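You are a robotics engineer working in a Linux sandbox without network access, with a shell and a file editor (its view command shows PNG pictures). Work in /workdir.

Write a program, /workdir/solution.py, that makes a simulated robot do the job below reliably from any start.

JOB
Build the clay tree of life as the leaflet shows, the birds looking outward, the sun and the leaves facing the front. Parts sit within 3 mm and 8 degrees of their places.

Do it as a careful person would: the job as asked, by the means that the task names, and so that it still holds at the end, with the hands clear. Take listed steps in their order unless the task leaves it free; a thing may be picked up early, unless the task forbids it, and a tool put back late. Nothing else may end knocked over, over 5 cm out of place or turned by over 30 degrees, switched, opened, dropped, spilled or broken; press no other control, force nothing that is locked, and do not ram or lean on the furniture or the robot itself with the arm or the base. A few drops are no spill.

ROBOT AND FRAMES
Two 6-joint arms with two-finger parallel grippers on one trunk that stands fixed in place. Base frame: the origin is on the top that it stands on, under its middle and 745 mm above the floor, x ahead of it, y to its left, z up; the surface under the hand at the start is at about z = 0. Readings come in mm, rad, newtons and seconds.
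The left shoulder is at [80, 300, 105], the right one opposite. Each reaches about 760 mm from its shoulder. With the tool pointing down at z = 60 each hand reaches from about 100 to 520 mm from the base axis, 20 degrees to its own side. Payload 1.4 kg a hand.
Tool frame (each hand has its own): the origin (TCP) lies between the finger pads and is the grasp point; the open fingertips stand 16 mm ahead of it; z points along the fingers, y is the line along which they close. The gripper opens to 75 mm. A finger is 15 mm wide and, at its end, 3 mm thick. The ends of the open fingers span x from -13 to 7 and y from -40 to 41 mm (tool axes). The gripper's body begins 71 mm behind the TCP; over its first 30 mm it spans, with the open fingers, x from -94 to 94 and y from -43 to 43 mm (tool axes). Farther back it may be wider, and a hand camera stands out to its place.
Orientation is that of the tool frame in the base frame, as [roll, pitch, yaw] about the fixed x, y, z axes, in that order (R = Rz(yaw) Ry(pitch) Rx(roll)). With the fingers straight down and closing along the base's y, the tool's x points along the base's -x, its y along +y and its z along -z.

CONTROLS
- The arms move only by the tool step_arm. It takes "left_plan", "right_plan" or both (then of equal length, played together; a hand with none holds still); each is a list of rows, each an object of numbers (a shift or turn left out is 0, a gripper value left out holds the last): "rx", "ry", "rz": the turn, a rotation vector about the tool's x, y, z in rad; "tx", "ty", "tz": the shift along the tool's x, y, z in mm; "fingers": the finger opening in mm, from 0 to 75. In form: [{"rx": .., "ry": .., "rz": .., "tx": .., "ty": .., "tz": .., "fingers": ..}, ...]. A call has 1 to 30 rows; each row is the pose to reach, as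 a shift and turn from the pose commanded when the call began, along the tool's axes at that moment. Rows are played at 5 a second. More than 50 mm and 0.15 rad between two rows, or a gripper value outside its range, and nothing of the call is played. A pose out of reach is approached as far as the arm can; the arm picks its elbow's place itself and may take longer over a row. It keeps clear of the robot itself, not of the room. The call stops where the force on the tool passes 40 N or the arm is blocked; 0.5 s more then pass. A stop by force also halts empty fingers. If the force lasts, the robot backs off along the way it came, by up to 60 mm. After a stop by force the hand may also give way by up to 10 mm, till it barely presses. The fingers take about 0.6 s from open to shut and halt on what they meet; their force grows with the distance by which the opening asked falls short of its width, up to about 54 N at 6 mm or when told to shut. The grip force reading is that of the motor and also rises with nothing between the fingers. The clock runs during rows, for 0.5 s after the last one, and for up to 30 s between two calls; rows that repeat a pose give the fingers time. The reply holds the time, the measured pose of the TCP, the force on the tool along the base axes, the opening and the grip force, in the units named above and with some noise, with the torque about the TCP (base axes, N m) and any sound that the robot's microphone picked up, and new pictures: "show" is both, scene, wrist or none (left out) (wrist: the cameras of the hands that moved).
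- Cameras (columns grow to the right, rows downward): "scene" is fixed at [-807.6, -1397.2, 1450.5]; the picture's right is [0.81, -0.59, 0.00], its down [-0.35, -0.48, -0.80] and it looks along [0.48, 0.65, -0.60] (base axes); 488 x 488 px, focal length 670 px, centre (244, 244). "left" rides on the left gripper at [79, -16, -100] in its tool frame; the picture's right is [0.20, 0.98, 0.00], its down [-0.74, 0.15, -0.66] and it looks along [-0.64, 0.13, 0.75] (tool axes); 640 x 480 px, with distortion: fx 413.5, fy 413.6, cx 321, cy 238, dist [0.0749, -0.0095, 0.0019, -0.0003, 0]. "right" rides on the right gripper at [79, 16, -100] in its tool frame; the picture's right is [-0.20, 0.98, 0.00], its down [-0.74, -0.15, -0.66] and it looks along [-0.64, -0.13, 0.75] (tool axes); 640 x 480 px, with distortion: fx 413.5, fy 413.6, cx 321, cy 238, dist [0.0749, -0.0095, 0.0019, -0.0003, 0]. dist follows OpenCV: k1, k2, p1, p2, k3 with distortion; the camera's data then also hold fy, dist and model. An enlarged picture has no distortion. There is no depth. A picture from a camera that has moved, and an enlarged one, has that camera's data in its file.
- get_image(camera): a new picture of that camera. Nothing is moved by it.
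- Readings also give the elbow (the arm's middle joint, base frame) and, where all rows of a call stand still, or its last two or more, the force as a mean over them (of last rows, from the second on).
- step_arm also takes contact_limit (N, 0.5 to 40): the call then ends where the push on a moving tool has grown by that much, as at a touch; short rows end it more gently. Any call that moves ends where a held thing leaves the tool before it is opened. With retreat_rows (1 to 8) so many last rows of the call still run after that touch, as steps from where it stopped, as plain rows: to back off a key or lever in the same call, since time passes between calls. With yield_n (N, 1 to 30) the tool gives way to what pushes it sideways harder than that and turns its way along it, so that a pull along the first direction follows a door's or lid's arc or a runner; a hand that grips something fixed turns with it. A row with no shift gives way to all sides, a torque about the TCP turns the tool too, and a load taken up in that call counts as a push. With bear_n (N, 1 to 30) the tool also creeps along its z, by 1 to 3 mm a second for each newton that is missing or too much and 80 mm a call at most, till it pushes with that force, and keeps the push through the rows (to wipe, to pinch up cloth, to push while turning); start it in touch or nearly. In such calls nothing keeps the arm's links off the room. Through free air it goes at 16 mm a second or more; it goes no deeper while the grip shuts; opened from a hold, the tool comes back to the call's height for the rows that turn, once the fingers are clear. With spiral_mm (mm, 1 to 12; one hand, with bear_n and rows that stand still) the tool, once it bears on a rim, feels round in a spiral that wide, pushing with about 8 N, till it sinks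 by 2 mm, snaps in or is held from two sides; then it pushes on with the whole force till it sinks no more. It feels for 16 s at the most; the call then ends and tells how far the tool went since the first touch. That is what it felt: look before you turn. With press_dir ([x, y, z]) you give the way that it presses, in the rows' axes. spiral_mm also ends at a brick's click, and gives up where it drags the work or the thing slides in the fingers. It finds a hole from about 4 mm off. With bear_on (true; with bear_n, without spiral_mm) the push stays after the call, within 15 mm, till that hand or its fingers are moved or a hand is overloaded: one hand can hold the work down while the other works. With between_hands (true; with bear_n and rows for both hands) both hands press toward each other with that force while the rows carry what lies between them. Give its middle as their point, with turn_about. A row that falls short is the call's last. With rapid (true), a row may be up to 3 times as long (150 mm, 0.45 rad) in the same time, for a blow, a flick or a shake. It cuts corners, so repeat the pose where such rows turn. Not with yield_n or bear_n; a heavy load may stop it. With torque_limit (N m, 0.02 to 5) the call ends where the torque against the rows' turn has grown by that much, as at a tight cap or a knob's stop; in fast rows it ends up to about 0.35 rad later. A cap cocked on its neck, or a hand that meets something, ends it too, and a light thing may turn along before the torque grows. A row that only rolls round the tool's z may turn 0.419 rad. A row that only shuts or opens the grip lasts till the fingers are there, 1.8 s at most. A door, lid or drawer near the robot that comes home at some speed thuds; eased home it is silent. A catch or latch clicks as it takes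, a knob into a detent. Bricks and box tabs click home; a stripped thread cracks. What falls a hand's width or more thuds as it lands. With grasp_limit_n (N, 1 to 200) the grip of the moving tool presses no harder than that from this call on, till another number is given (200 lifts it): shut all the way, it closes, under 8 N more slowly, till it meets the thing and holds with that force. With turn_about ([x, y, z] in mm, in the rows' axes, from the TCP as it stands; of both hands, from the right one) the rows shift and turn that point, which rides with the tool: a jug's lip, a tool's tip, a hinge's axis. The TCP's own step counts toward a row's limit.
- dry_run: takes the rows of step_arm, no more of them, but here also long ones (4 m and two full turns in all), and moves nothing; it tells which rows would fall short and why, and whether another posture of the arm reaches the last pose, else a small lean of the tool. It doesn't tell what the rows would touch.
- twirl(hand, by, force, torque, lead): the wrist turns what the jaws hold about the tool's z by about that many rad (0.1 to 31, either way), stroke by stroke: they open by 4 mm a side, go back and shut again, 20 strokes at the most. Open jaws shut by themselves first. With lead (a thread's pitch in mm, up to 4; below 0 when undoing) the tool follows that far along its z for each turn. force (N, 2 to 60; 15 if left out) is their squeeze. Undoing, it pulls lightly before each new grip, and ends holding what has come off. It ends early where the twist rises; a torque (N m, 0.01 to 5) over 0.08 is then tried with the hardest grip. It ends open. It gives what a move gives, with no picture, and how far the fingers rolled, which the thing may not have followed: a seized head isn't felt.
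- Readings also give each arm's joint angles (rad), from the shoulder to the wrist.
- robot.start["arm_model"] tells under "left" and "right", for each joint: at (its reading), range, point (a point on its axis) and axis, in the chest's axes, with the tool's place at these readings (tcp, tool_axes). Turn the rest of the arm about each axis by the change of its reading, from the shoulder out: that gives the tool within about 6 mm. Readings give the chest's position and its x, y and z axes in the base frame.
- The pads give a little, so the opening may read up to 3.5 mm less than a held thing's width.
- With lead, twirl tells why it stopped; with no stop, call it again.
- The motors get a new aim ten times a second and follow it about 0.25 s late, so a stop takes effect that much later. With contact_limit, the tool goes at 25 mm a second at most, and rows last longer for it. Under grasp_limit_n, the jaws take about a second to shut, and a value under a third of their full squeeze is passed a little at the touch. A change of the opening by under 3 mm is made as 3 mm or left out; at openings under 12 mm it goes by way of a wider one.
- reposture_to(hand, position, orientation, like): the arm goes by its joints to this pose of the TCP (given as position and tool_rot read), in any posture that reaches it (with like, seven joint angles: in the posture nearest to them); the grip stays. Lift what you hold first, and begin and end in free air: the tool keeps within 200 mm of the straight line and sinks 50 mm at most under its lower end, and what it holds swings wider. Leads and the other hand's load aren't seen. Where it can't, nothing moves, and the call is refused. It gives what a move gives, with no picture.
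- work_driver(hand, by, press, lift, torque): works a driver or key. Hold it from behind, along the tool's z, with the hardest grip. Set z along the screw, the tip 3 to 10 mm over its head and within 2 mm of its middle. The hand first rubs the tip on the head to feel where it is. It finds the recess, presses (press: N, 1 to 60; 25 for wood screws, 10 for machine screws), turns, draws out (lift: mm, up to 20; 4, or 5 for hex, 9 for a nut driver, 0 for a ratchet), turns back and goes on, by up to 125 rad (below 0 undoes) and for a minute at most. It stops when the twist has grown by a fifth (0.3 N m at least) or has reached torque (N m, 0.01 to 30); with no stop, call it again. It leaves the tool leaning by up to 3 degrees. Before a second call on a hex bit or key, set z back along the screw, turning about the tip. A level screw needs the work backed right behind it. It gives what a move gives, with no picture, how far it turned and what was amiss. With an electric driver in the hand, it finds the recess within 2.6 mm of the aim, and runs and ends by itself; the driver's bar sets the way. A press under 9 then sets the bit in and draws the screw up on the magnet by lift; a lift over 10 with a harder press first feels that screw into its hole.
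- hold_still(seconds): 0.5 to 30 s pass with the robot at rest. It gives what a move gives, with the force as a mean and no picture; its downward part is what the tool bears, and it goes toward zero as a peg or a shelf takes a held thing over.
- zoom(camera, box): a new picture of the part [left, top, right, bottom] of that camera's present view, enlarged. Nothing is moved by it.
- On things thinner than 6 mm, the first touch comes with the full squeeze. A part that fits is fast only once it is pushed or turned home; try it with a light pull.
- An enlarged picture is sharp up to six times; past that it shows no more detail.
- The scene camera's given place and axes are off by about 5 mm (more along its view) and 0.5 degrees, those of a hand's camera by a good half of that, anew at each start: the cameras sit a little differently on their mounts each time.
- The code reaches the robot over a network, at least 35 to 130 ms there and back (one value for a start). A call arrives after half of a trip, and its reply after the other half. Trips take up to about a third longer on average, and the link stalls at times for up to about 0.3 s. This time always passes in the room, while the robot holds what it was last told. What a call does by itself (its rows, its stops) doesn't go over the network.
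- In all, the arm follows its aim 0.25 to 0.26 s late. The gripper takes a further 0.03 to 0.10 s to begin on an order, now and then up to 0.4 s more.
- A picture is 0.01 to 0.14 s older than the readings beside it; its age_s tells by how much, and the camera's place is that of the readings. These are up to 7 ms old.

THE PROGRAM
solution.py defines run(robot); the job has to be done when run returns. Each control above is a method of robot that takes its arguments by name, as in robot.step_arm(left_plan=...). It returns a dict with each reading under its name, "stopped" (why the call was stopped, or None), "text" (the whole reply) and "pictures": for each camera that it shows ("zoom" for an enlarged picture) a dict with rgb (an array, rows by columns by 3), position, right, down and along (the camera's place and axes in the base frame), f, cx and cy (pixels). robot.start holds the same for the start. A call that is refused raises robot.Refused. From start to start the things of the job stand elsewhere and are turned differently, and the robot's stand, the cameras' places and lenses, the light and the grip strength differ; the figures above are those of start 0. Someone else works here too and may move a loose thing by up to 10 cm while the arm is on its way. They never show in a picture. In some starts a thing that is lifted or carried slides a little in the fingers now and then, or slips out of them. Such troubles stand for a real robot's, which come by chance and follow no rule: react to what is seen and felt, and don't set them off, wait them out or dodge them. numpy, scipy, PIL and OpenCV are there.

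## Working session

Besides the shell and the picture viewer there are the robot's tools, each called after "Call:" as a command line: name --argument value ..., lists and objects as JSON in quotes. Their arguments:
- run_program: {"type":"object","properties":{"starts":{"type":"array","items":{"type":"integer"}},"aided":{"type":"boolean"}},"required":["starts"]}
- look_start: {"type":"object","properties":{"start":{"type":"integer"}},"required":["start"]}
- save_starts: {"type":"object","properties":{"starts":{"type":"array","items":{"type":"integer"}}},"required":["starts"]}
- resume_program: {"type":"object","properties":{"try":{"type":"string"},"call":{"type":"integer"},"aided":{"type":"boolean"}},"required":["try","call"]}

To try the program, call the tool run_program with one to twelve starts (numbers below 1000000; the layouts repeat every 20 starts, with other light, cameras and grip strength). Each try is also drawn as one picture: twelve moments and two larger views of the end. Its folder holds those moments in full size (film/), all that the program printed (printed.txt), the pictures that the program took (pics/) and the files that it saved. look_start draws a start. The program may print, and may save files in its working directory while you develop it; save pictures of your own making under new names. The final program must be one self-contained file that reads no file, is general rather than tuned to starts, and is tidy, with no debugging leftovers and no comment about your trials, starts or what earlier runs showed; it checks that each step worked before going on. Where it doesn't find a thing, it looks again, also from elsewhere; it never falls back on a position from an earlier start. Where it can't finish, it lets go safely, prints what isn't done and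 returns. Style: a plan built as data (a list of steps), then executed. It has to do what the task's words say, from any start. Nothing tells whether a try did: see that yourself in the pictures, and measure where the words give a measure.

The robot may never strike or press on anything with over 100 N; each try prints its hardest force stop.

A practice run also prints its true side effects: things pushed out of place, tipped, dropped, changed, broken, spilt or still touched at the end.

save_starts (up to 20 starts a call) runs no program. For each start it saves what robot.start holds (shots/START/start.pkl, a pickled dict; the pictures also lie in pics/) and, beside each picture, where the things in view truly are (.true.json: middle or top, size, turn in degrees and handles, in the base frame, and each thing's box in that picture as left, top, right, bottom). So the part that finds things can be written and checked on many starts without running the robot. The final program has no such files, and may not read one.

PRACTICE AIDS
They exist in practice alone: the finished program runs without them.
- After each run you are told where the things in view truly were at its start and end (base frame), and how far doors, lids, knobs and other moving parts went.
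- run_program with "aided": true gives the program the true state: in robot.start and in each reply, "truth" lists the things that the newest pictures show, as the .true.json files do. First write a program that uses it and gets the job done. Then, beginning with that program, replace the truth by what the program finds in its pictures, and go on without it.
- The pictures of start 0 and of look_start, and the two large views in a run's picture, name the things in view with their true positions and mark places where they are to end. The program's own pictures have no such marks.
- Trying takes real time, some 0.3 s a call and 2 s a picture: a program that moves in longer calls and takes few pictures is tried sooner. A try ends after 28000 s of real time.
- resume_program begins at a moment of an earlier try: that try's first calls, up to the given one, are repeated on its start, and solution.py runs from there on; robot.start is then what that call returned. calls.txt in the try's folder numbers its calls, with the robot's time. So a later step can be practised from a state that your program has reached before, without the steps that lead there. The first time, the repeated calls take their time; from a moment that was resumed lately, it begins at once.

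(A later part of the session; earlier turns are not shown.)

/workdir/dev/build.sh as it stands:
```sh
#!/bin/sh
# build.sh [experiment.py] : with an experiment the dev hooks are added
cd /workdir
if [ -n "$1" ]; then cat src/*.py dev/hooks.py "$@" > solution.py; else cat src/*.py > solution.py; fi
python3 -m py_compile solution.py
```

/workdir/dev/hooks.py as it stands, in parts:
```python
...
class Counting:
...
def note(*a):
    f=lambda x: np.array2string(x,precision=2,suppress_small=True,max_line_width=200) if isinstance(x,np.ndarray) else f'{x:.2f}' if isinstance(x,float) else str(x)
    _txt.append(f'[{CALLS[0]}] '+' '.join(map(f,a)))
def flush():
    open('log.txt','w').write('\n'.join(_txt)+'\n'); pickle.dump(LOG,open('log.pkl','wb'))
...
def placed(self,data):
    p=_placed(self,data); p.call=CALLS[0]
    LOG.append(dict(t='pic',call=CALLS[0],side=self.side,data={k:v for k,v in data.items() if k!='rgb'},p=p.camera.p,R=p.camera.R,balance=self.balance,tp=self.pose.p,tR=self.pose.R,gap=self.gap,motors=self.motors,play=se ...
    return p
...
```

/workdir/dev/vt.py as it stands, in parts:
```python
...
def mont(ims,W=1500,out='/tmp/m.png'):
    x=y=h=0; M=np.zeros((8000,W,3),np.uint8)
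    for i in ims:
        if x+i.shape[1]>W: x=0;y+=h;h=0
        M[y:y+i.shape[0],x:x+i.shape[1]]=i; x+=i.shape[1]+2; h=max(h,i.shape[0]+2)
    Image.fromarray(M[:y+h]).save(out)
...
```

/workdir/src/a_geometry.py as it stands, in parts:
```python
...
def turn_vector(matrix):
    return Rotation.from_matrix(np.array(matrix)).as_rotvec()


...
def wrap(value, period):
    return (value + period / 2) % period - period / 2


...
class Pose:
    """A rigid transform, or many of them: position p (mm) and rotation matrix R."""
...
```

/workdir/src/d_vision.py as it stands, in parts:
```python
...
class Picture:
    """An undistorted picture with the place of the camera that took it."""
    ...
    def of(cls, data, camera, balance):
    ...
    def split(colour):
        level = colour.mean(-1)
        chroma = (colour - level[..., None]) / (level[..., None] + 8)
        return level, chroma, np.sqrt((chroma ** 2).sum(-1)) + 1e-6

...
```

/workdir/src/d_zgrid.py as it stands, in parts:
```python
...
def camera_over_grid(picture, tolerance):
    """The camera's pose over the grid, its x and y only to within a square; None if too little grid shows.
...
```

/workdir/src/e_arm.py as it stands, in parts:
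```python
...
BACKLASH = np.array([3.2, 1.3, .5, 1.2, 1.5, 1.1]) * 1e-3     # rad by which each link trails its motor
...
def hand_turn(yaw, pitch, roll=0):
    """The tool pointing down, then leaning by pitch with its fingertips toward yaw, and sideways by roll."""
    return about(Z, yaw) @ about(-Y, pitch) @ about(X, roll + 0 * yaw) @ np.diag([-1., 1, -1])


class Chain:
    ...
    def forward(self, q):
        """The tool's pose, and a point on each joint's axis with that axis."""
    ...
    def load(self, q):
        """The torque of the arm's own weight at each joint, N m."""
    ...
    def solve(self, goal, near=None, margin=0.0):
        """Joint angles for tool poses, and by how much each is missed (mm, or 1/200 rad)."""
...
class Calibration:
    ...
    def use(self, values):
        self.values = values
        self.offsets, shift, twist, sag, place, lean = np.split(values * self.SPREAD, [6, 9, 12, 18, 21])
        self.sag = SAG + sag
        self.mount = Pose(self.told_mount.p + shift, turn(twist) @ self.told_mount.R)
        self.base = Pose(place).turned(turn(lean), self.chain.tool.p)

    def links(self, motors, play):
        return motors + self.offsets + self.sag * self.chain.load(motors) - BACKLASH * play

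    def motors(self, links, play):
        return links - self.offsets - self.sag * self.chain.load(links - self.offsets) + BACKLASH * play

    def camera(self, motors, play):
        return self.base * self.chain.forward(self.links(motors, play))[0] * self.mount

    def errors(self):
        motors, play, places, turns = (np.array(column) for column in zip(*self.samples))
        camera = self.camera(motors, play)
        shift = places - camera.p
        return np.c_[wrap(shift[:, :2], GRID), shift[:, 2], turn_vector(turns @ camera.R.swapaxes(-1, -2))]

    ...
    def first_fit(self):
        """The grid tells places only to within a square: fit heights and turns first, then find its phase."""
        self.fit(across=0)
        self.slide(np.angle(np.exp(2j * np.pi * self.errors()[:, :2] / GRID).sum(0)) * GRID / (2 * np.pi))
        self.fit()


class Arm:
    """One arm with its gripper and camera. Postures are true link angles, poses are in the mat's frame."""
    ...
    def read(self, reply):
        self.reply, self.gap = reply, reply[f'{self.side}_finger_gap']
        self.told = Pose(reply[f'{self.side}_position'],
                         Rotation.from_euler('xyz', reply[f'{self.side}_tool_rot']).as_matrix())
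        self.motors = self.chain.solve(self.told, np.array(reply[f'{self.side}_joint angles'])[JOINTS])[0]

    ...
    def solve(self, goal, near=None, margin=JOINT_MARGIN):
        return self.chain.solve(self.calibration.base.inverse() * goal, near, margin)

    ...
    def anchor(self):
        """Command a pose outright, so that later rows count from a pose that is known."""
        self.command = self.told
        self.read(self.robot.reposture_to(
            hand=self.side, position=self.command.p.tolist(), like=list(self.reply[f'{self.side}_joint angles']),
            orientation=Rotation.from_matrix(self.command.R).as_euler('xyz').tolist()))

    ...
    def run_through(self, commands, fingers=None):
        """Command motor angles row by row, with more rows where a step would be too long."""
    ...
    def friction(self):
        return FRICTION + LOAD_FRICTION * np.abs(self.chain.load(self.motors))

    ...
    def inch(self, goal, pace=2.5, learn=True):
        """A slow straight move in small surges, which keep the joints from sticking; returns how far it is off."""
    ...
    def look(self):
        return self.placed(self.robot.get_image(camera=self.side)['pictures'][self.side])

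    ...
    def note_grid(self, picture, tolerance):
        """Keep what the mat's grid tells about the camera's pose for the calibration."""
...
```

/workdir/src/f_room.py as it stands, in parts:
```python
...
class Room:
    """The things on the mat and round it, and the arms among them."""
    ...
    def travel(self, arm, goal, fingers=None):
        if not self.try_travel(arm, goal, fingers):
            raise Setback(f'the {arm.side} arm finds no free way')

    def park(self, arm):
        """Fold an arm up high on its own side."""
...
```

```bash
cd /workdir; ls runs; cat runs/010_start5/log.txt | cut -c1-170
```

```text
002_start1
003_start0
004_start4
005_start0
005_start1
006_start0
006_start1
006_start2
007_start17
008_start3
009_start3
010_start10
010_start5
[0] # NOTES (dev only)
-
[6] left [323.66 117.37 255.04] [ 0.26 -0.11  1.59  1.37  1.13  1.87] True
[8] left [405.76 369.78 247.16] [-0.53  0.08  1.44  1.41  1.09  1.77] True
[10] left [ 277.37 -113.28  240.64] [0.89 0.5  0.86 1.39 1.28 1.56] True
[12] left [122.81 137.53 220.46] [ 1.19 -0.5   1.81  1.46  1.74  0.8 ] True
[14] left [286.68 289.95 226.84] [-0.16 -0.35  1.74  1.37  1.5   0.88] True
[17] left [258.47 277.49 249.26] [ 0.64 -0.69  1.97  1.35  1.93 -1.54] True
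[19] left [292.67 522.45 242.68] [-0.47 -0.08  1.56  1.37  1.89 -1.75] True
[21] left [309.51  64.78 228.12] [ 1.06  0.01  1.55  1.29  1.95 -1.56] True
[23] left [355.29 377.24 241.89] [ 0.04 -0.07  1.53  1.43  1.87 -1.54] True
[26] left [ 244.97 -149.87  244.38] [0.96 0.48 0.97 1.16 1.15 1.34] True
[28] left [268.21 107.69 324.06] [ 0.32 -0.25  1.48  1.45  1.07  1.66] True
[28] [[ 1.31  0.09  0.38 -0.22  3.89  0.2 ]
 [-0.16 -1.29  0.76  7.71  2.02  3.37]
 [-0.31 -0.41 -0.21  0.28 -2.29 -3.85]
 [-1.42  0.24 -0.88  0.33 -1.09 -3.63]
 [ 1.54  0.78  0.32 -0.43  5.31  4.73]
 [ 0.21 -0.75 -0.52 -1.29 -5.49 -6.13]
 [-0.09 -0.19  0.44  0.86  2.58  2.87]
 [-0.08 -1.72 -0.01  0.69 -1.96 -1.57]
 [-0.49  1.5  -1.22 -2.75  2.37  5.68]
 [ 0.42  0.71  0.06 -2.62  1.25 -4.54]
 [-0.2   0.39  0.22  0.22 -1.58  3.5 ]]
[32] right [ 247.21 -225.39  229.41] [ 1.02 -0.53  1.98  1.42  2.1  -1.24] True
[34] right [ 355.43 -327.66  218.51] [ 0.27 -0.09  1.67  1.43  1.97 -1.77] True
[36] right [325.22 -94.22 229.08] [ 0.87 -0.26  1.83  1.01  1.73 -1.78] True
[38] right [ 355.53 -495.87  253.83] [-0.31  0.1   1.33  1.45  1.92 -1.67] False
[41] right [240.71  18.34 226.15] [0.81 0.29 1.17 1.43 1.21 0.79] True
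[43] right [ 272.9  -152.05  245.87] [ 0.15 -0.33  1.81  1.41  1.08  1.81] True
[45] right [ 348.53 -338.3   237.28] [-0.41 -0.33  1.81  1.2   1.34  1.71] True
[47] right [205.01  31.45 288.54] [ 0.89 -0.04  1.41  1.2   1.24  1.41] True
[49] right [ 311.94 -269.34  227.07] [-0.28 -0.26  1.76  1.45  1.21  1.6 ] True
[51] right [ 443.24 -184.56  234.8 ] [0.01 0.32 1.18 1.44 1.11 1.57] True
[53] right [207.91  77.82 282.79] [0.94 0.15 1.24 1.2  1.19 1.35] True
[53] [[-0.99  0.89  0.3  -4.36 -2.35 -0.96]
 [-0.45 -0.82  0.15  2.51 -0.13 -1.17]
 [ 0.47  0.24 -0.28  3.77  1.15  1.81]
 [ 0.17  0.32 -0.22 -1.8   1.89  1.25]
 [ 0.01 -0.11  0.02 -0.4  -1.57 -2.43]
 [ 4.26  0.71 -0.4  -6.71  9.64 -2.88]
 [ 0.42 -0.57 -0.11  2.46  0.54  2.27]
 [-0.52 -0.4   0.23  1.64  0.56 -2.7 ]
 [ 0.29  0.28  0.3  -0.1  -0.2   1.15]
 [-0.77 -0.46 -0.02  0.54 -3.07  2.87]]
[55] sweep [-3.15 -0.61 -2.26]
[56] inch [-2.82 -0.81 -0.94] [-2.1   1.6  -1.83 -4.73  1.65  0.99]
[57] inch [ 2.65  0.77 -1.37] [-1.01 -0.38 -4.75  2.88 -1.46 -1.32]
[58] inch [-1.01  0.92  0.67] [ 0.93  0.88 -3.74 -0.14 -0.27  0.76]
[59] inch [-0.   -1.67  1.31] [-2.82  0.77 -0.9  -1.24 -1.61 -2.61]
[60] inch [ 1.29  0.81 -1.28] [ 0.28 -2.37 -0.88  0.15  1.24  1.95]
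[61] inch [-0.6  -0.35 -1.2 ] [-0.92 -4.17 -1.19 -1.75 -0.33 -2.5 ]
[62] inch [-0.69  0.73  0.62] [ 1.04 -1.44 -2.17 -1.88  1.37 -0.34]
[63] inch [ 0.22  0.01 -0.15] [ 0.35  0.31 -4.6   1.2  -0.01 -0.51]
[64] inch [0.97 0.21 0.52] [ 1.01  0.07 -3.89  3.15  0.15  1.06]
[65] inch [-1.94 -0.55 -0.59] [-0.9  -1.67 -1.85 -3.69 -1.09 -3.03]
[66] inch [-0.29  0.69 -0.57] [ 1.37 -1.58 -2.93 -3.87  1.39  0.42]
[67] inch [-0.06 -0.07 -0.64] [-0.21 -0.1  -5.96 -1.2  -0.98  0.5 ]
[68] inch [ 0.7  -0.51  0.72] [-0.41  0.33 -5.45  0.84 -0.42 -1.96]
[69] inch [ 0.01  0.46 -0.19] [ 1.79 -1.6  -3.72 -1.27  2.38  0.87]
[70] inch [-0.63 -0.02 -0.59] [ 0.71 -0.2  -6.09 -0.55  0.88  0.34]
[71] inch [ 0.58 -0.76  1.64] [-1.67 -0.18 -3.02 -0.62 -0.68  1.02]
```

```bash
cd /workdir && grep -E "inch|sweep" runs/010_start10/log.txt | cut -c1-170; cat > /tmp/t4.py <<'EOF'
import sys; sys.path.insert(0,'/workdir/dev')
from vt import *
S=pickle.load(open('/workdir/runs/010_start5/survey.pkl','rb'))
mont([cv2.resize(np.ascontiguousarray(s['rgb'][::-1,::-1]),(373,280),interpolation=cv2.INTER_AREA) for s in S[:22]],1880)
EOF
python3 /tmp/t4.py
```

```text
[57] sweep [ 0.33  0.01 -1.77]
[58] inch [-0.95 -0.07 -2.09] [ 0.17 -1.07 -2.85 -0.63  1.15 -0.8 ]
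[59] inch [ 0.12 -0.55 -0.09] [-2.53 -1.36 -2.93 -0.01 -1.71 -2.62]
[60] inch [-1.14 -0.97  1.63] [-5.76  0.07 -0.08 -3.48 -3.47 -5.67]
[61] inch [ 0.4   0.56 -1.38] [-4.19 -3.22  0.09 -4.23 -2.72 -3.95]
[62] inch [ 0.46  1.37 -0.14] [-0.92  0.42 -4.47  0.93 -1.99 -2.61]
[63] inch [ 0.59 -0.54 -0.03] [-0.82 -3.11 -1.4  -0.77  0.2  -0.65]
[64] inch [-1.86  0.96 -1.48] [-0.31 -1.61 -4.73 -3.09 -1.33 -1.68]
[65] inch [ 0.67 -0.52  1.15] [-1.05 -0.39 -4.06 -0.81 -1.13 -1.59]
[66] inch [0.42 0.5  0.99] [ 1.84  0.52 -3.1   0.1   2.14  0.91]
[67] inch [ 0.31 -0.23 -1.09] [-0.69 -4.7  -0.21 -3.19 -1.58  0.06]
[68] inch [-0.05  0.29 -0.43] [ 0.12 -3.83 -2.03 -1.74 -1.41 -0.47]
[69] inch [ 0.17 -0.25 -0.31] [ 0.52 -2.54 -4.26  1.   -0.05 -0.71]
[70] inch [ 0.87 -0.12  0.93] [-0.26 -2.88 -2.53  2.27 -1.37 -0.98]
[71] inch [-0.75  0.5  -0.25] [ 1.82 -4.32 -0.95 -1.47  1.05  0.37]
[72] inch [-0.86  0.33  0.45] [ 3.43 -2.58 -1.07 -2.83  2.85 -0.53]
[73] inch [ 1.14 -0.77  0.3 ] [ 1.52 -3.44 -0.5  -0.13  1.26 -2.07]
```

View /tmp/m.png

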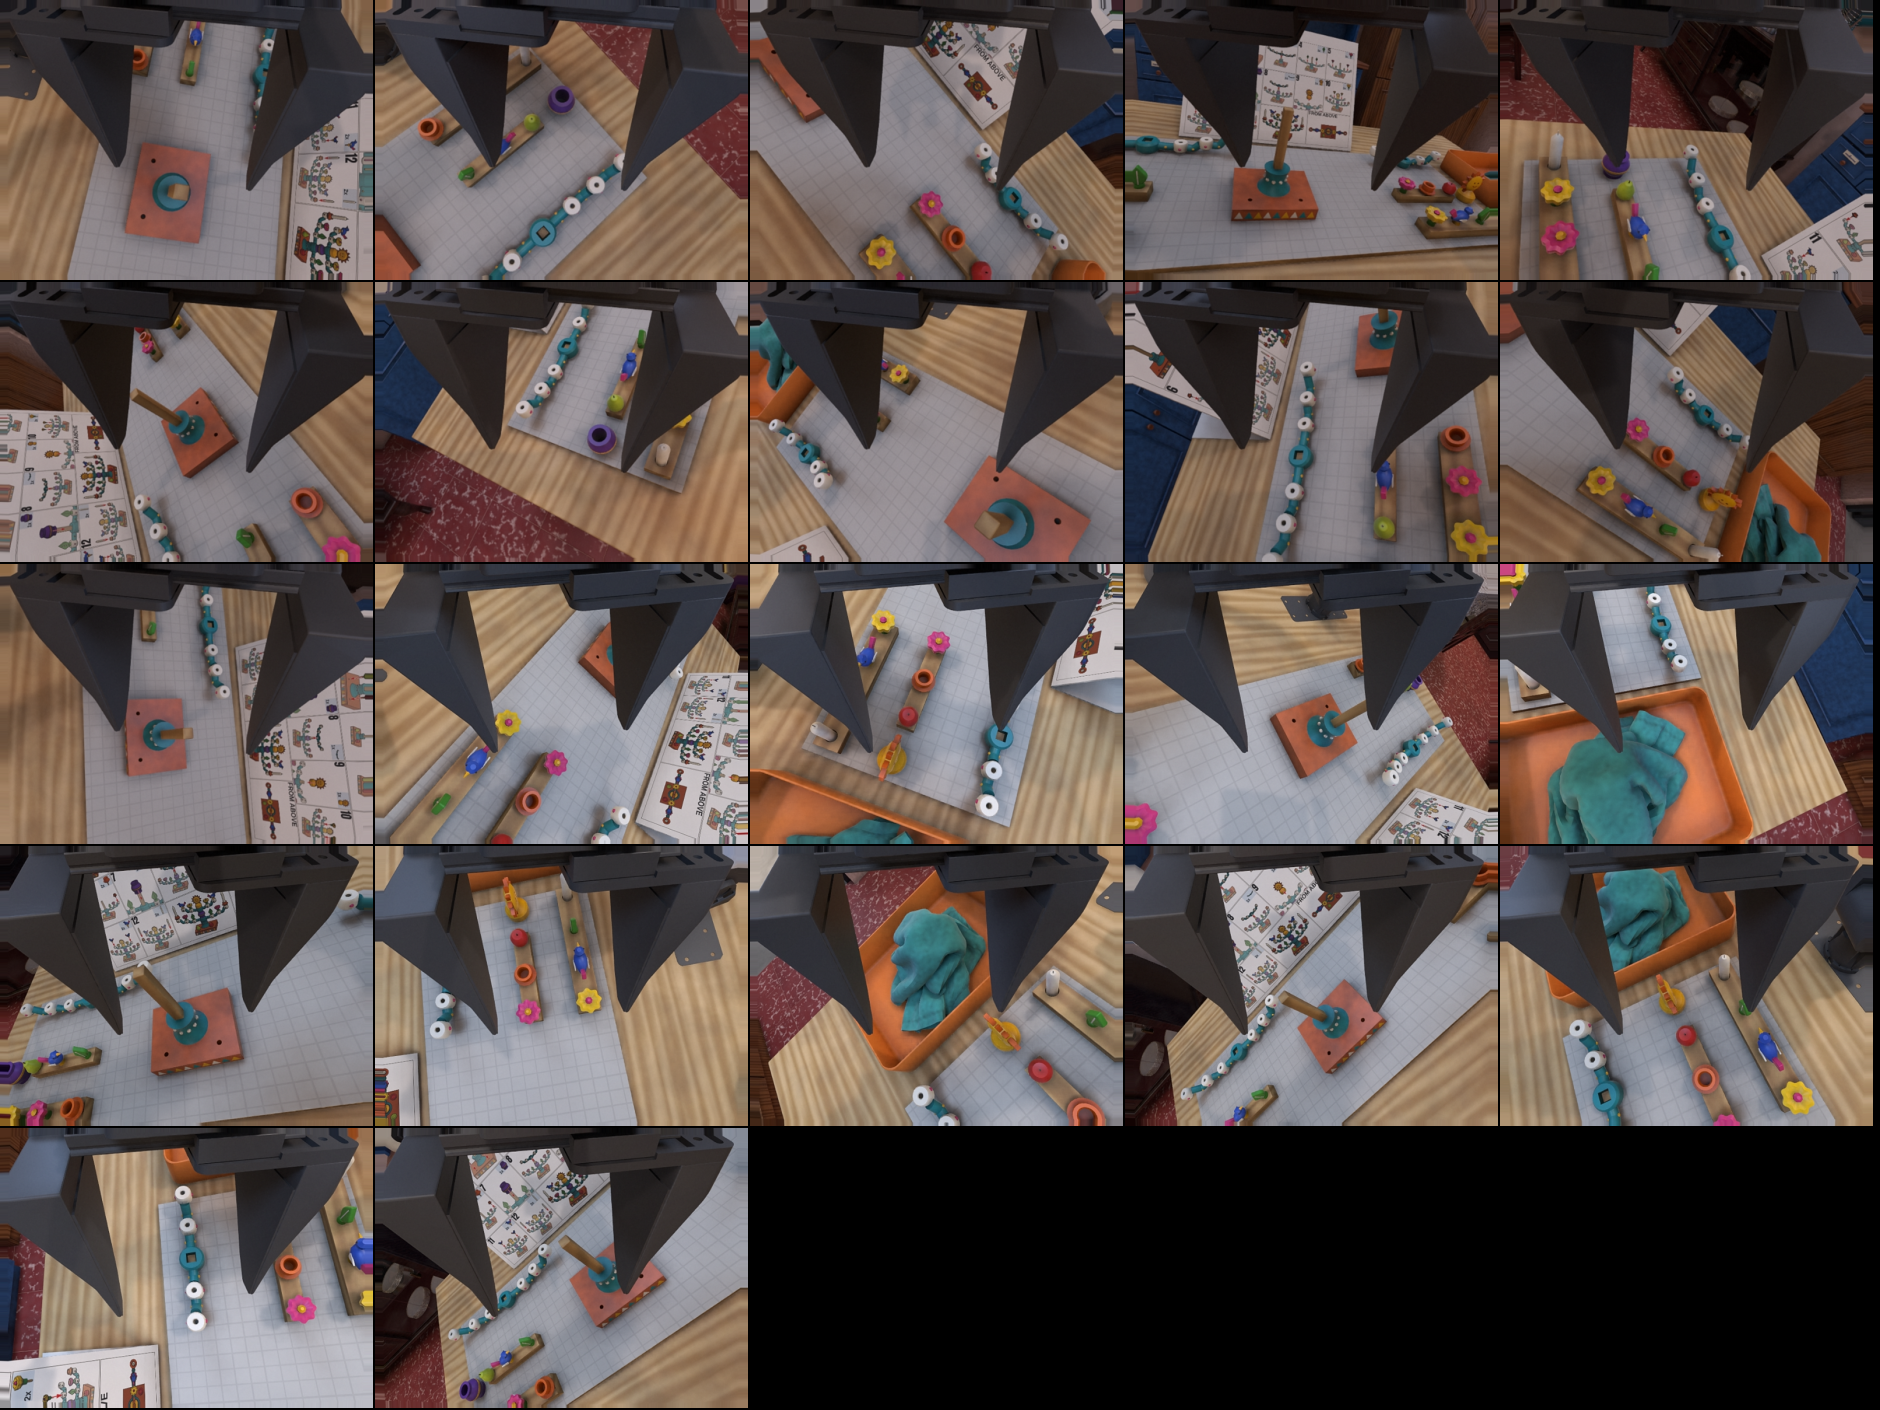

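```bash
cd /workdir && cat >> dev/vt.py <<'EOF'
import os,json
def runlog(run): return pickle.load(open(f'/workdir/runs/{run}/log.pkl','rb'))
def rgb_of(run,e):
    f=[x for x in glob.glob(f"/workdir/runs/{run}/pics/{e['call']:03d}_*.png") if 'scene' not in x]
    return np.array(Image.open(f[0]).convert('RGB'))
def picture(run,e): 
    p=Picture.of(dict(e['data'],rgb=rgb_of(run,e)),Pose(e['p'],e['R']),e['balance']); p.call=e['call']; return p
EOF
ls runs/010_start5/pics | head -12 | tr '\n' ' '
cat > /tmp/t5.py <<'EOF'
import sys; sys.path.insert(0,'/workdir/dev')
from vt import *
import vt
class R: pass
for run,n in (('010_start5',5),('010_start10',10)):
    L=runlog(run); r=R(); r.start=pickle.load(open(f'/workdir/shots/{n}/start.pkl','rb'))
    for h in('left','right'):
        a=Arm(r,h)
        for e in L:
            if e['side']!=h: continue
            a.motors,a.play=e['motors'],e['play']; a.note_grid(picture(run,e),.1)
        c=a.calibration; c.first_fit(); rms=lambda: np.sqrt(((c.errors()*[1,1,1,1e3,1e3,1e3])**2).mean(0)); print(run,h,rms())
        B=vt.BACKLASH.copy()
        def mis(x):
            vt.BACKLASH[:]=B+x[24:]*2e-3; c.use(x[:24]); return np.r_[(c.errors()*[1/.7,1/.7,1/.7,330,330,330]).ravel(),x]
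        s=least_squares(mis,np.r_[c.values,np.zeros(6)],loss='soft_l1'); mis(s.x); print('   ',rms(),vt.BACKLASH*1e3,c.sag*1e3,c.offsets*1e3); vt.BACKLASH[:]=B
EOF
python3 /tmp/t5.py
```

```text
000_left.json 000_left.png 000_right.json 000_right.png 000_scene.json 000_scene.png 008_left.json 008_left.png 010_left.json 010_left.png 013_left.json 013_left.png Traceback (most recent call last):
  File "/tmp/t5.py", line 11, in <module>
    a.motors,a.play=e['motors'],e['play']; a.note_grid(picture(run,e),.1)
                                                       ~~~~~~~^^^^^^^
  File "/workdir/dev/vt.py", line 36, in picture
    p=Picture.of(dict(e['data'],rgb=rgb_of(run,e)),Pose(e['p'],e['R']),e['balance']); p.call=e['call']; return p
                                    ~~~~~~^^^^^^^
  File "/workdir/dev/vt.py", line 34, in rgb_of
    return np.array(Image.open(f[0]).convert('RGB'))
                               ~^^^
IndexError: list index out of range
```

```bash
cd /workdir && ls runs/010_start5/pics | grep png | tr '\n' ' '; head -16 runs/010_start5/calls.txt; python3 -c "
import pickle; print([e['call'] for e in pickle.load(open('runs/010_start5/log.pkl','rb'))])"
```

```text
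000_left.png 000_right.png 000_scene.png 008_left.png 010_left.png 013_left.png 015_left.png 019_left.png 023_left.png 025_left.png 028_left.png 031_left.png 035_left.png 038_left.png 044_right.png 047_right.png 049_right.png 052_right.png 056_right.png 058_right.png 061_right.png 063_right.png 066_right.png 068_right.png 071_right.png 1 0.8 s reposture_to
2 1.7 s reposture_to
3 5.3 s step_arm
4 9.2 s step_arm
5 17.1 s step_arm
6 17.2 s get_image
7 21.6 s step_arm
8 21.8 s get_image
9 28.6 s step_arm
10 28.7 s get_image
11 33.5 s step_arm
12 33.7 s get_image
13 38.9 s step_arm
14 39.0 s get_image
15 43.7 s step_arm
16 47.9 s step_arm
[6, 8, 10, 12, 14, 17, 19, 21, 23, 26, 28, 32, 34, 36, 38, 41, 43, 45, 47, 49, 51, 53]
```

```bash
cd /workdir && python3 - <<'EOF'
p='/workdir/dev/vt.py'; s=open(p).read()
s=s.replace('''def runlog(run): return pickle.load(open(f'/workdir/runs/{run}/log.pkl','rb'))
''','''def runlog(run):
    L=pickle.load(open(f'/workdir/runs/{run}/log.pkl','rb')); P=[e for e in L if e['t']=='pic']
    F=sorted(glob.glob(f'/workdir/runs/{run}/pics/*.png'),key=lambda f:int(os.path.basename(f).split('_')[0]))
    for e,f in zip(P[::-1],F[::-1]): e['file']=f
    return L
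''').replace('''    f=[x for x in glob.glob(f"/workdir/runs/{run}/pics/{e['call']:03d}_*.png") if 'scene' not in x]
    return np.array(Image.open(f[0]).convert('RGB'))''','''    return np.array(Image.open(e['file']).convert('RGB'))''')
open(p,'w').write(s)
EOF
python3 /tmp/t5.py
```

```text
010_start5 left [0.78 0.9  0.58 2.65 3.08 3.99]
    [0.57 0.93 0.52 2.7  2.56 1.64] [ 0.6  -0.14 -0.04 -0.01  1.09 -0.18] [ 0.    0.69  0.91  8.72 10.36  0.01] [  1.98   9.5    0.14 -26.21   5.83 -44.42]
010_start5 right [1.44 0.54 0.24 3.12 3.4  2.08]
    [1.31 0.49 0.21 1.63 2.57 1.26] [ 1.73 -0.04 -0.17  0.19 -0.75  0.65] [ 0.    0.81  0.87  9.23 10.19  0.03] [  5.6   -0.41  -5.7   -6.67  13.46 -85.5 ]
010_start10 left [0.65 0.77 0.58 2.3  1.97 1.35]
    [0.53 0.78 0.57 1.86 1.49 1.08] [ 2.16  1.25 -0.36  0.39  0.24  0.22] [ 0.    1.19  1.04  9.61 10.25  0.  ] [ -1.83  -0.09  16.76  20.46 -26.51 -39.15]
010_start10 right [1.12 0.9  0.5  2.35 2.17 3.15]
    [1.14 0.51 0.4  1.84 2.26 1.11] [ 0.28  1.02  0.56 -0.41  1.06  0.07] [-0.    1.08  0.87  9.58 10.45 -0.02] [ -5.59  -2.21   1.24  -7.74 -37.5   29.66]
```

```bash
cd /workdir && python3 - <<'EOF'
p='/workdir/dev/hooks.py'; s=open(p).read()
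s=s.replace("play=self.play))","play=self.play,cmd=self.chain.solve(self.command,self.motors)[0]))")
open(p,'w').write(s)
EOF
cat > dev/x_back.py <<'EOF'
def run(robot):
    robot=Counting(robot); out=[]
    try:
        arms=[Arm(robot,s) for s in('left','right')]; room=Room(arms)
        for a in arms: a.anchor()
        for a in arms: room.park(a)
        a=arms[1]; g=Pose([345,-50,215],hand_turn(35,22)); room.travel(a,a.solve(g)[0]); a.inch(g)
        rng=np.random.default_rng(0); home=a.motors.copy()
        for i in range(50):
            F=a.friction(); old=a.motors.copy()
            s=np.where(np.abs(old-home)>.012,-np.sign(old-home),rng.choice([-1,1],6)); amp=rng.uniform(1.1,2.0,6)
            end=rng.choice([0,.8]) if i>=25 else 0
            a.run_through(np.array([old+s*amp*F]*2+[old+s*F*(end+.15)]*2))
            p=a.look(); G=camera_over_grid(p,.1)
            out.append(dict(motors=a.motors,cmd=a.chain.solve(a.command,a.motors)[0],s=s,amp=amp,F=F,old=old,p=G.p,R=G.R))
        pickle.dump(out,open('back.pkl','wb'))
    except Exception: note(traceback.format_exc())
    flush()
EOF
dev/build.sh dev/x_back.py
```

```text
(no output)
```

Call:
run_program --starts '[5]'

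```text
start 5: the program ran to its end; ended at 103 s after 106 calls; force stops 0; side effects: none; picture: runs/011_start5/film.png
truly, at the start (base frame, mm): tree trunk middle [330.0, 95.0, 90.0], turned -90.0 degrees; long bough middle [460.0, 315.0, 35.0], turned -90.0 degrees; trunk bead middle [330.0, 462.0, 29.0], turned -90.0 degrees; short bough middle [460.0, -260.0, 32.0], turned -90.0 degrees; clay sun middle [330.0, -342.0, 47.0], turned -90.0 degrees; clay leaf middle [330.0, 289.0, 37.0], turned -90.0 degrees; pink clay flower middle [245.0, 346.0, 33.0], turned -90.0 degrees; candle holder middle [245.0, 288.0, 29.0], turned -90.0 degrees; yellow clay flower middle [245.0, 404.0, 33.0], turned -90.0 degrees; clay bird middle [330.0, 347.0, 37.0], turned -90.0 degrees; thin candle middle [245.0, 462.0, 47.0], turned -90.0 degrees; clay leaf middle [245.0, -283.0, 37.0], turned -90.0 degrees; pink clay flower middle [330.0, -168.0, 33.0], turned -90.0 degrees; candle holder middle [330.0, -226.0, 29.0], turned -90.0 degrees; clay bird middle [245.0, -225.0, 37.0], turned -90.0 degrees; thin candle middle [245.0, -342.0, 47.0], turned -90.0 degrees
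truly, at the end (base frame, mm): tree trunk middle [330.0, 95.0, 90.0], turned -90.0 degrees; long bough middle [460.0, 315.0, 35.0], turned -90.0 degrees; trunk bead middle [330.0, 462.0, 29.0], turned -90.0 degrees; short bough middle [460.0, -260.0, 32.0], turned -90.0 degrees; clay sun middle [330.0, -342.0, 47.0], turned -90.0 degrees; clay leaf middle [330.0, 289.0, 37.0], turned -90.0 degrees; pink clay flower middle [245.0, 346.0, 33.0], turned -90.0 degrees; candle holder middle [245.0, 288.0, 29.0], turned -90.0 degrees; yellow clay flower middle [245.0, 404.0, 33.0], turned -90.0 degrees; clay bird middle [330.0, 347.0, 37.0], turned -90.0 degrees; thin candle middle [245.0, 462.0, 47.0], turned -90.0 degrees; clay leaf middle [245.0, -283.0, 37.0], turned -90.0 degrees; pink clay flower middle [330.0, -168.0, 33.0], turned -90.0 degrees; candle holder middle [330.0, -226.0, 29.0], turned -90.0 degrees; yellow clay flower middle [245.0, -168.0, 33.0], turned -90.0 degrees; clay bird middle [245.0, -225.0, 37.0], turned -90.0 degrees
```

```bash
cd /workdir && cat runs/011_start5/log.txt | cut -c1-170; cat > /tmp/t6.py <<'EOF'
import sys; sys.path.insert(0,'/workdir/dev')
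from vt import *
class R: pass
r=R(); r.start=pickle.load(open(f'/workdir/shots/5/start.pkl','rb')); a=Arm(r,'right'); c=a.calibration
D=pickle.load(open('/workdir/runs/011_start5/back.pkl','rb'))
M=np.array([d['motors'] for d in D]); P=np.array([d['p'] for d in D]); RR=np.array([d['R'] for d in D])
cam=c.camera(M,0); dp=P-cam.p; dp-=dp[0]; dp[:,:2]=wrap(dp[:,:2],20); dr=turn_vector(RR@cam.R.swapaxes(1,2)); dr-=dr[0]
tool,piv,ax=a.chain.forward(c.links(M[0],0)); Jm=np.c_[np.cross(ax,cam.p[0]-piv),ax].T
dq=np.linalg.solve(Jm,np.c_[dp,dr].T).T*1e3; dq-=dq.mean(0)
lag=np.array([d['cmd']-d['motors'] for d in D])*1e3; mv=np.array([d['motors']-d['old'] for d in D])*1e3
for i in range(50): print(i,'move',mv[i].round(1),'lag',lag[i,:1].round(1),'link-motor',dq[i].round(1))
print(dq.std(0),np.c_[dp,dr*1e3].std(0))
EOF
python3 /tmp/t6.py
```

```text
0 move [ 2.  17.  13.2 -0.5 -2.1 -2.6] lag [-1.] link-motor [ 0.4 -0.8  2.2 -1.8 -0.6 -1.4]
1 move [  2.2  -0.7 -12.1   1.5   6.   -0.6] lag [-1.2] link-motor [-0.4  1.  -2.2  0.5  0.2 -0.7]
2 move [  0.3   1.8 -33.3   1.5   0.2  -5.2] lag [-1.3] link-motor [-0.5  0.9 -2.6  1.1  2.1  0.6]
3 move [ 2.2 -1.   1.3 11.6  4.6  2.4] lag [-1.3] link-motor [-0.5 -0.2 -0.1  0.1  2.4  0.6]
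4 move [ 0.7 -5.7  8.9 -0.2  0.8  4.7] lag [-1.7] link-motor [-2.3  0.2 -1.2  1.  -0.2  0.5]
5 move [ 0.2 15.6  9.4 -0.4  5.1  3.3] lag [-1.2] link-motor [-1.4  0.3  1.1 -0.4 -0.6 -0.7]
6 move [ 2.4  1.3 -1.2  0.3 -0.6 -0.5] lag [-1.5] link-motor [ 0.6 -3.2  5.3 -3.  -0.5 -0.8]
7 move [ 1.5 -5.5  2.9 -1.4 -2.1  8.6] lag [-0.5] link-motor [-0.5 -0.8  1.3 -0.7 -0.9  0.6]
8 move [ 1.2 -3.9 -0.4 -1.3 -1.4 -5.6] lag [-2.2] link-motor [-1.6  0.3 -0.2  0.  -0.  -1. ]
9 move [ -0.7  -1.3 -16.6   7.1  -0.7   8.2] lag [-0.3] link-motor [-1.1 -0.5 -0.6  0.4  1.1  0.9]
10 move [ 3.3 -4.8  7.5 -0.2  7.3 -6.9] lag [-2.3] link-motor [-1.1  2.1 -3.8  2.6 -0.  -0.1]
11 move [ -0.9 -11.3   9.1  -1.3  -1.1  -4.8] lag [-0.1] link-motor [ 0.1 -2.4  3.3 -2.   1.9  0.7]
12 move [-1.7 -4.  -1.4  0.3 -0.4  5.7] lag [0.7] link-motor [ 0.9  0.9 -1.4  0.9  1.3 -0.1]
13 move [ 3.1  0.1  8.5 -1.   1.7  0.3] lag [-4.1] link-motor [-2.   0.8 -1.4  2.  -0.8 -0.5]
14 move [ -1.7  14.8 -17.7   1.9  -0.8  -0.7] lag [0.7] link-motor [-0.5  0.1  1.5 -1.2 -0.1  0.1]
15 move [ 1.4 -1.1  5.  -2.9 -2.   2.8] lag [-2.4] link-motor [-2.1  4.4 -8.4  5.6 -1.6 -0.3]
16 move [ 0.8  0.8  8.2  0.2 -0.1  0.3] lag [-1.8] link-motor [-2.1 -1.2  1.6 -0.8 -0.9 -0.6]
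17 move [ 0.   5.5  9.6  0.2 -0.   8.2] lag [-1.] link-motor [-2.5 -0.1 -0.   0.1 -2.6 -0.5]
18 move [  0.2   0.1 -23.3   0.1   0.1   1. ] lag [-1.1] link-motor [-1.5  0.9 -2.   1.5 -0.1  0.2]
19 move [-0.3 -6.1 12.5 -2.  -2.2 -5.3] lag [-0.7] link-motor [-1.5 -0.6  1.4 -1.  -0.4  0.2]
20 move [-0.7 13.4  6.9 -0.6 -1.6 -5.2] lag [-0.3] link-motor [-0.7 -1.   2.6 -1.8 -1.4 -0.5]
21 move [ 0.7  0.2  8.9 -0.4  1.8  8.1] lag [-1.7] link-motor [-1.7 -0.3  0.6 -0.1 -3.2 -0.5]
22 move [-0.9 -7.4  5.8 -0.3 -2.4 -4.7] lag [-0.1] link-motor [-0.  -1.3  2.3 -2.2 -1.4 -0.9]
23 move [-0.2 -0.7  1.9 -1.7  2.   2.8] lag [-0.8] link-motor [-0.2 -0.2 -0.  -0.3 -2.1 -0.8]
24 move [ 1.1 -5.7 -6.3  0.2  4.5 -3.6] lag [-2.] link-motor [-1.  -0.4  0.1  0.1 -1.1 -0.8]
25 move [-2.7  8.5  9.5  0.3 -2.6 -8.1] lag [1.8] link-motor [ 1.4 -1.3  2.2 -1.6 -1.3 -0.8]
26 move [ -2.3 -17.5  -4.8  -0.9  -6.    3.1] lag [-3.9] link-motor [ 3.6 -0.9  1.4 -1.2  1.6 -0.9]
27 move [  4.2   1.1 -13.2   1.7   6.3   8.8] lag [-3.2] link-motor [-0.3 -0.2 -0.2 -0.  -0.1  1.3]
28 move [ -2.9  -6.1 -22.7  -0.9  -3.6  -6.4] lag [-3.3] link-motor [ 1.7  0.2  0.4 -0.2  3.7  0.4]
29 move [ 2.3  0.3  0.5 -0.   5.6 -2.6] lag [-3.3] link-motor [-0.7  0.3 -1.1  0.8  1.8  0.1]
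30 move [-3.3 -0.7  7.   0.5 -2.7 -5.6] lag [-2.9] link-motor [ 2.2  3.1 -4.   3.   3.4  1.3]
31 move [ 6.   6.7 16.9 -1.9  0.7  7.5] lag [0.2] link-motor [-2.5 -2.6  2.2 -1.1  2.5 -0.8]
32 move [-2.5 -3.  -8.3 -2.7 -1.   8.9] lag [1.5] link-motor [-0.8  1.1 -2.2  1.1  0.6  0.4]
33 move [ -3.4  18.8 -18.3   0.6  -7.2  -5.3] lag [-2.8] link-motor [ 2.8  1.6 -3.   2.4  1.8  1.1]
34 move [ 3.7 -1.3 13.   4.1  3.   7.3] lag [-4.6] link-motor [-0.8  0.4 -0.5  0.6 -1.5 -0.5]
35 move [-2.8 -8.2  5.2 -2.   9.3 -1.7] lag [-3.3] link-motor [ 2.5  0.9 -1.   1.1 -0.3  0.9]
36 move [-0.7  4.2 18.3 -0.3 -2.1 -0.6] lag [-5.5] link-motor [ 3.2 -1.4  1.4 -0.5  0.5  0.8]
37 move [  5.8  -6.8 -18.9  -0.1  -1.9  -4.8] lag [0.3] link-motor [-0.6  1.4 -1.5  1.1  4.   1.7]
38 move [-0.8  6.8 10.8  3.4 -4.  -6.5] lag [-0.2] link-motor [-0.3 -0.9  1.3 -1.  -0.1 -0.1]
39 move [ 0.5 -2.5 -6.5  0.   4.2  8.4] lag [-1.5] link-motor [-0.1 -1.7  2.7 -1.5  1.   1.5]
40 move [ 1.5 -0.2 28.7 -6.6  0.6  1.2] lag [-2.5] link-motor [-2.1 -0.5  0.9 -0.8 -2.1 -1. ]
41 move [-4.3 -3.9 -6.8  0.9 -5.2 -2.8] lag [-1.9] link-motor [ 2.1 -0.8  2.9 -2.9  1.2  0.3]
42 move [ -0.8 -11.8  -8.9  10.3   8.8  -0.8] lag [-5.4] link-motor [ 3.2 -0.7  2.3 -1.3  0.1  1.8]
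43 move [ 0.6  5.  19.5 -2.1 -0.8 -0.7] lag [-6.8] link-motor [ 2.5 -2.6  3.4 -2.4 -0.5  0.4]
44 move [ 0.7 15.4 -2.  -7.6  0.2 -5.9] lag [-1.7] link-motor [ 1.2  3.  -3.9  2.  -2.2 -0.8]
45 move [ 0.8 -2.6 -3.8  0.8 -1.6  3.2] lag [-1.7] link-motor [ 0.8 -0.3  0.1 -0.6 -1.3  0.1]
46 move [-2.8 -9.9 -3.3 -1.  -1.9 -5.2] lag [-3.4] link-motor [ 3.2  1.2 -1.7  1.5  1.1  1. ]
47 move [  1.3   1.2 -10.9   5.9   0.5  -6.1] lag [-2.2] link-motor [ 1.4 -0.4  0.3 -0.7 -1.  -0.2]
48 move [ 2.9  0.1  8.8 -2.8 -3.9  5.9] lag [-3.9] link-motor [-1.4  1.5 -2.8  2.1 -2.2 -0.7]
49 move [-1.9 -2.2 -6.2 10.3 11.9  4.5] lag [-4.3] link-motor [ 1.1  0.7  1.  -0.5 -1.2 -1.4]
[1.68 1.44 2.37 1.63 1.64 0.82] [0.36 0.35 0.21 1.18 1.12 1.66]
```

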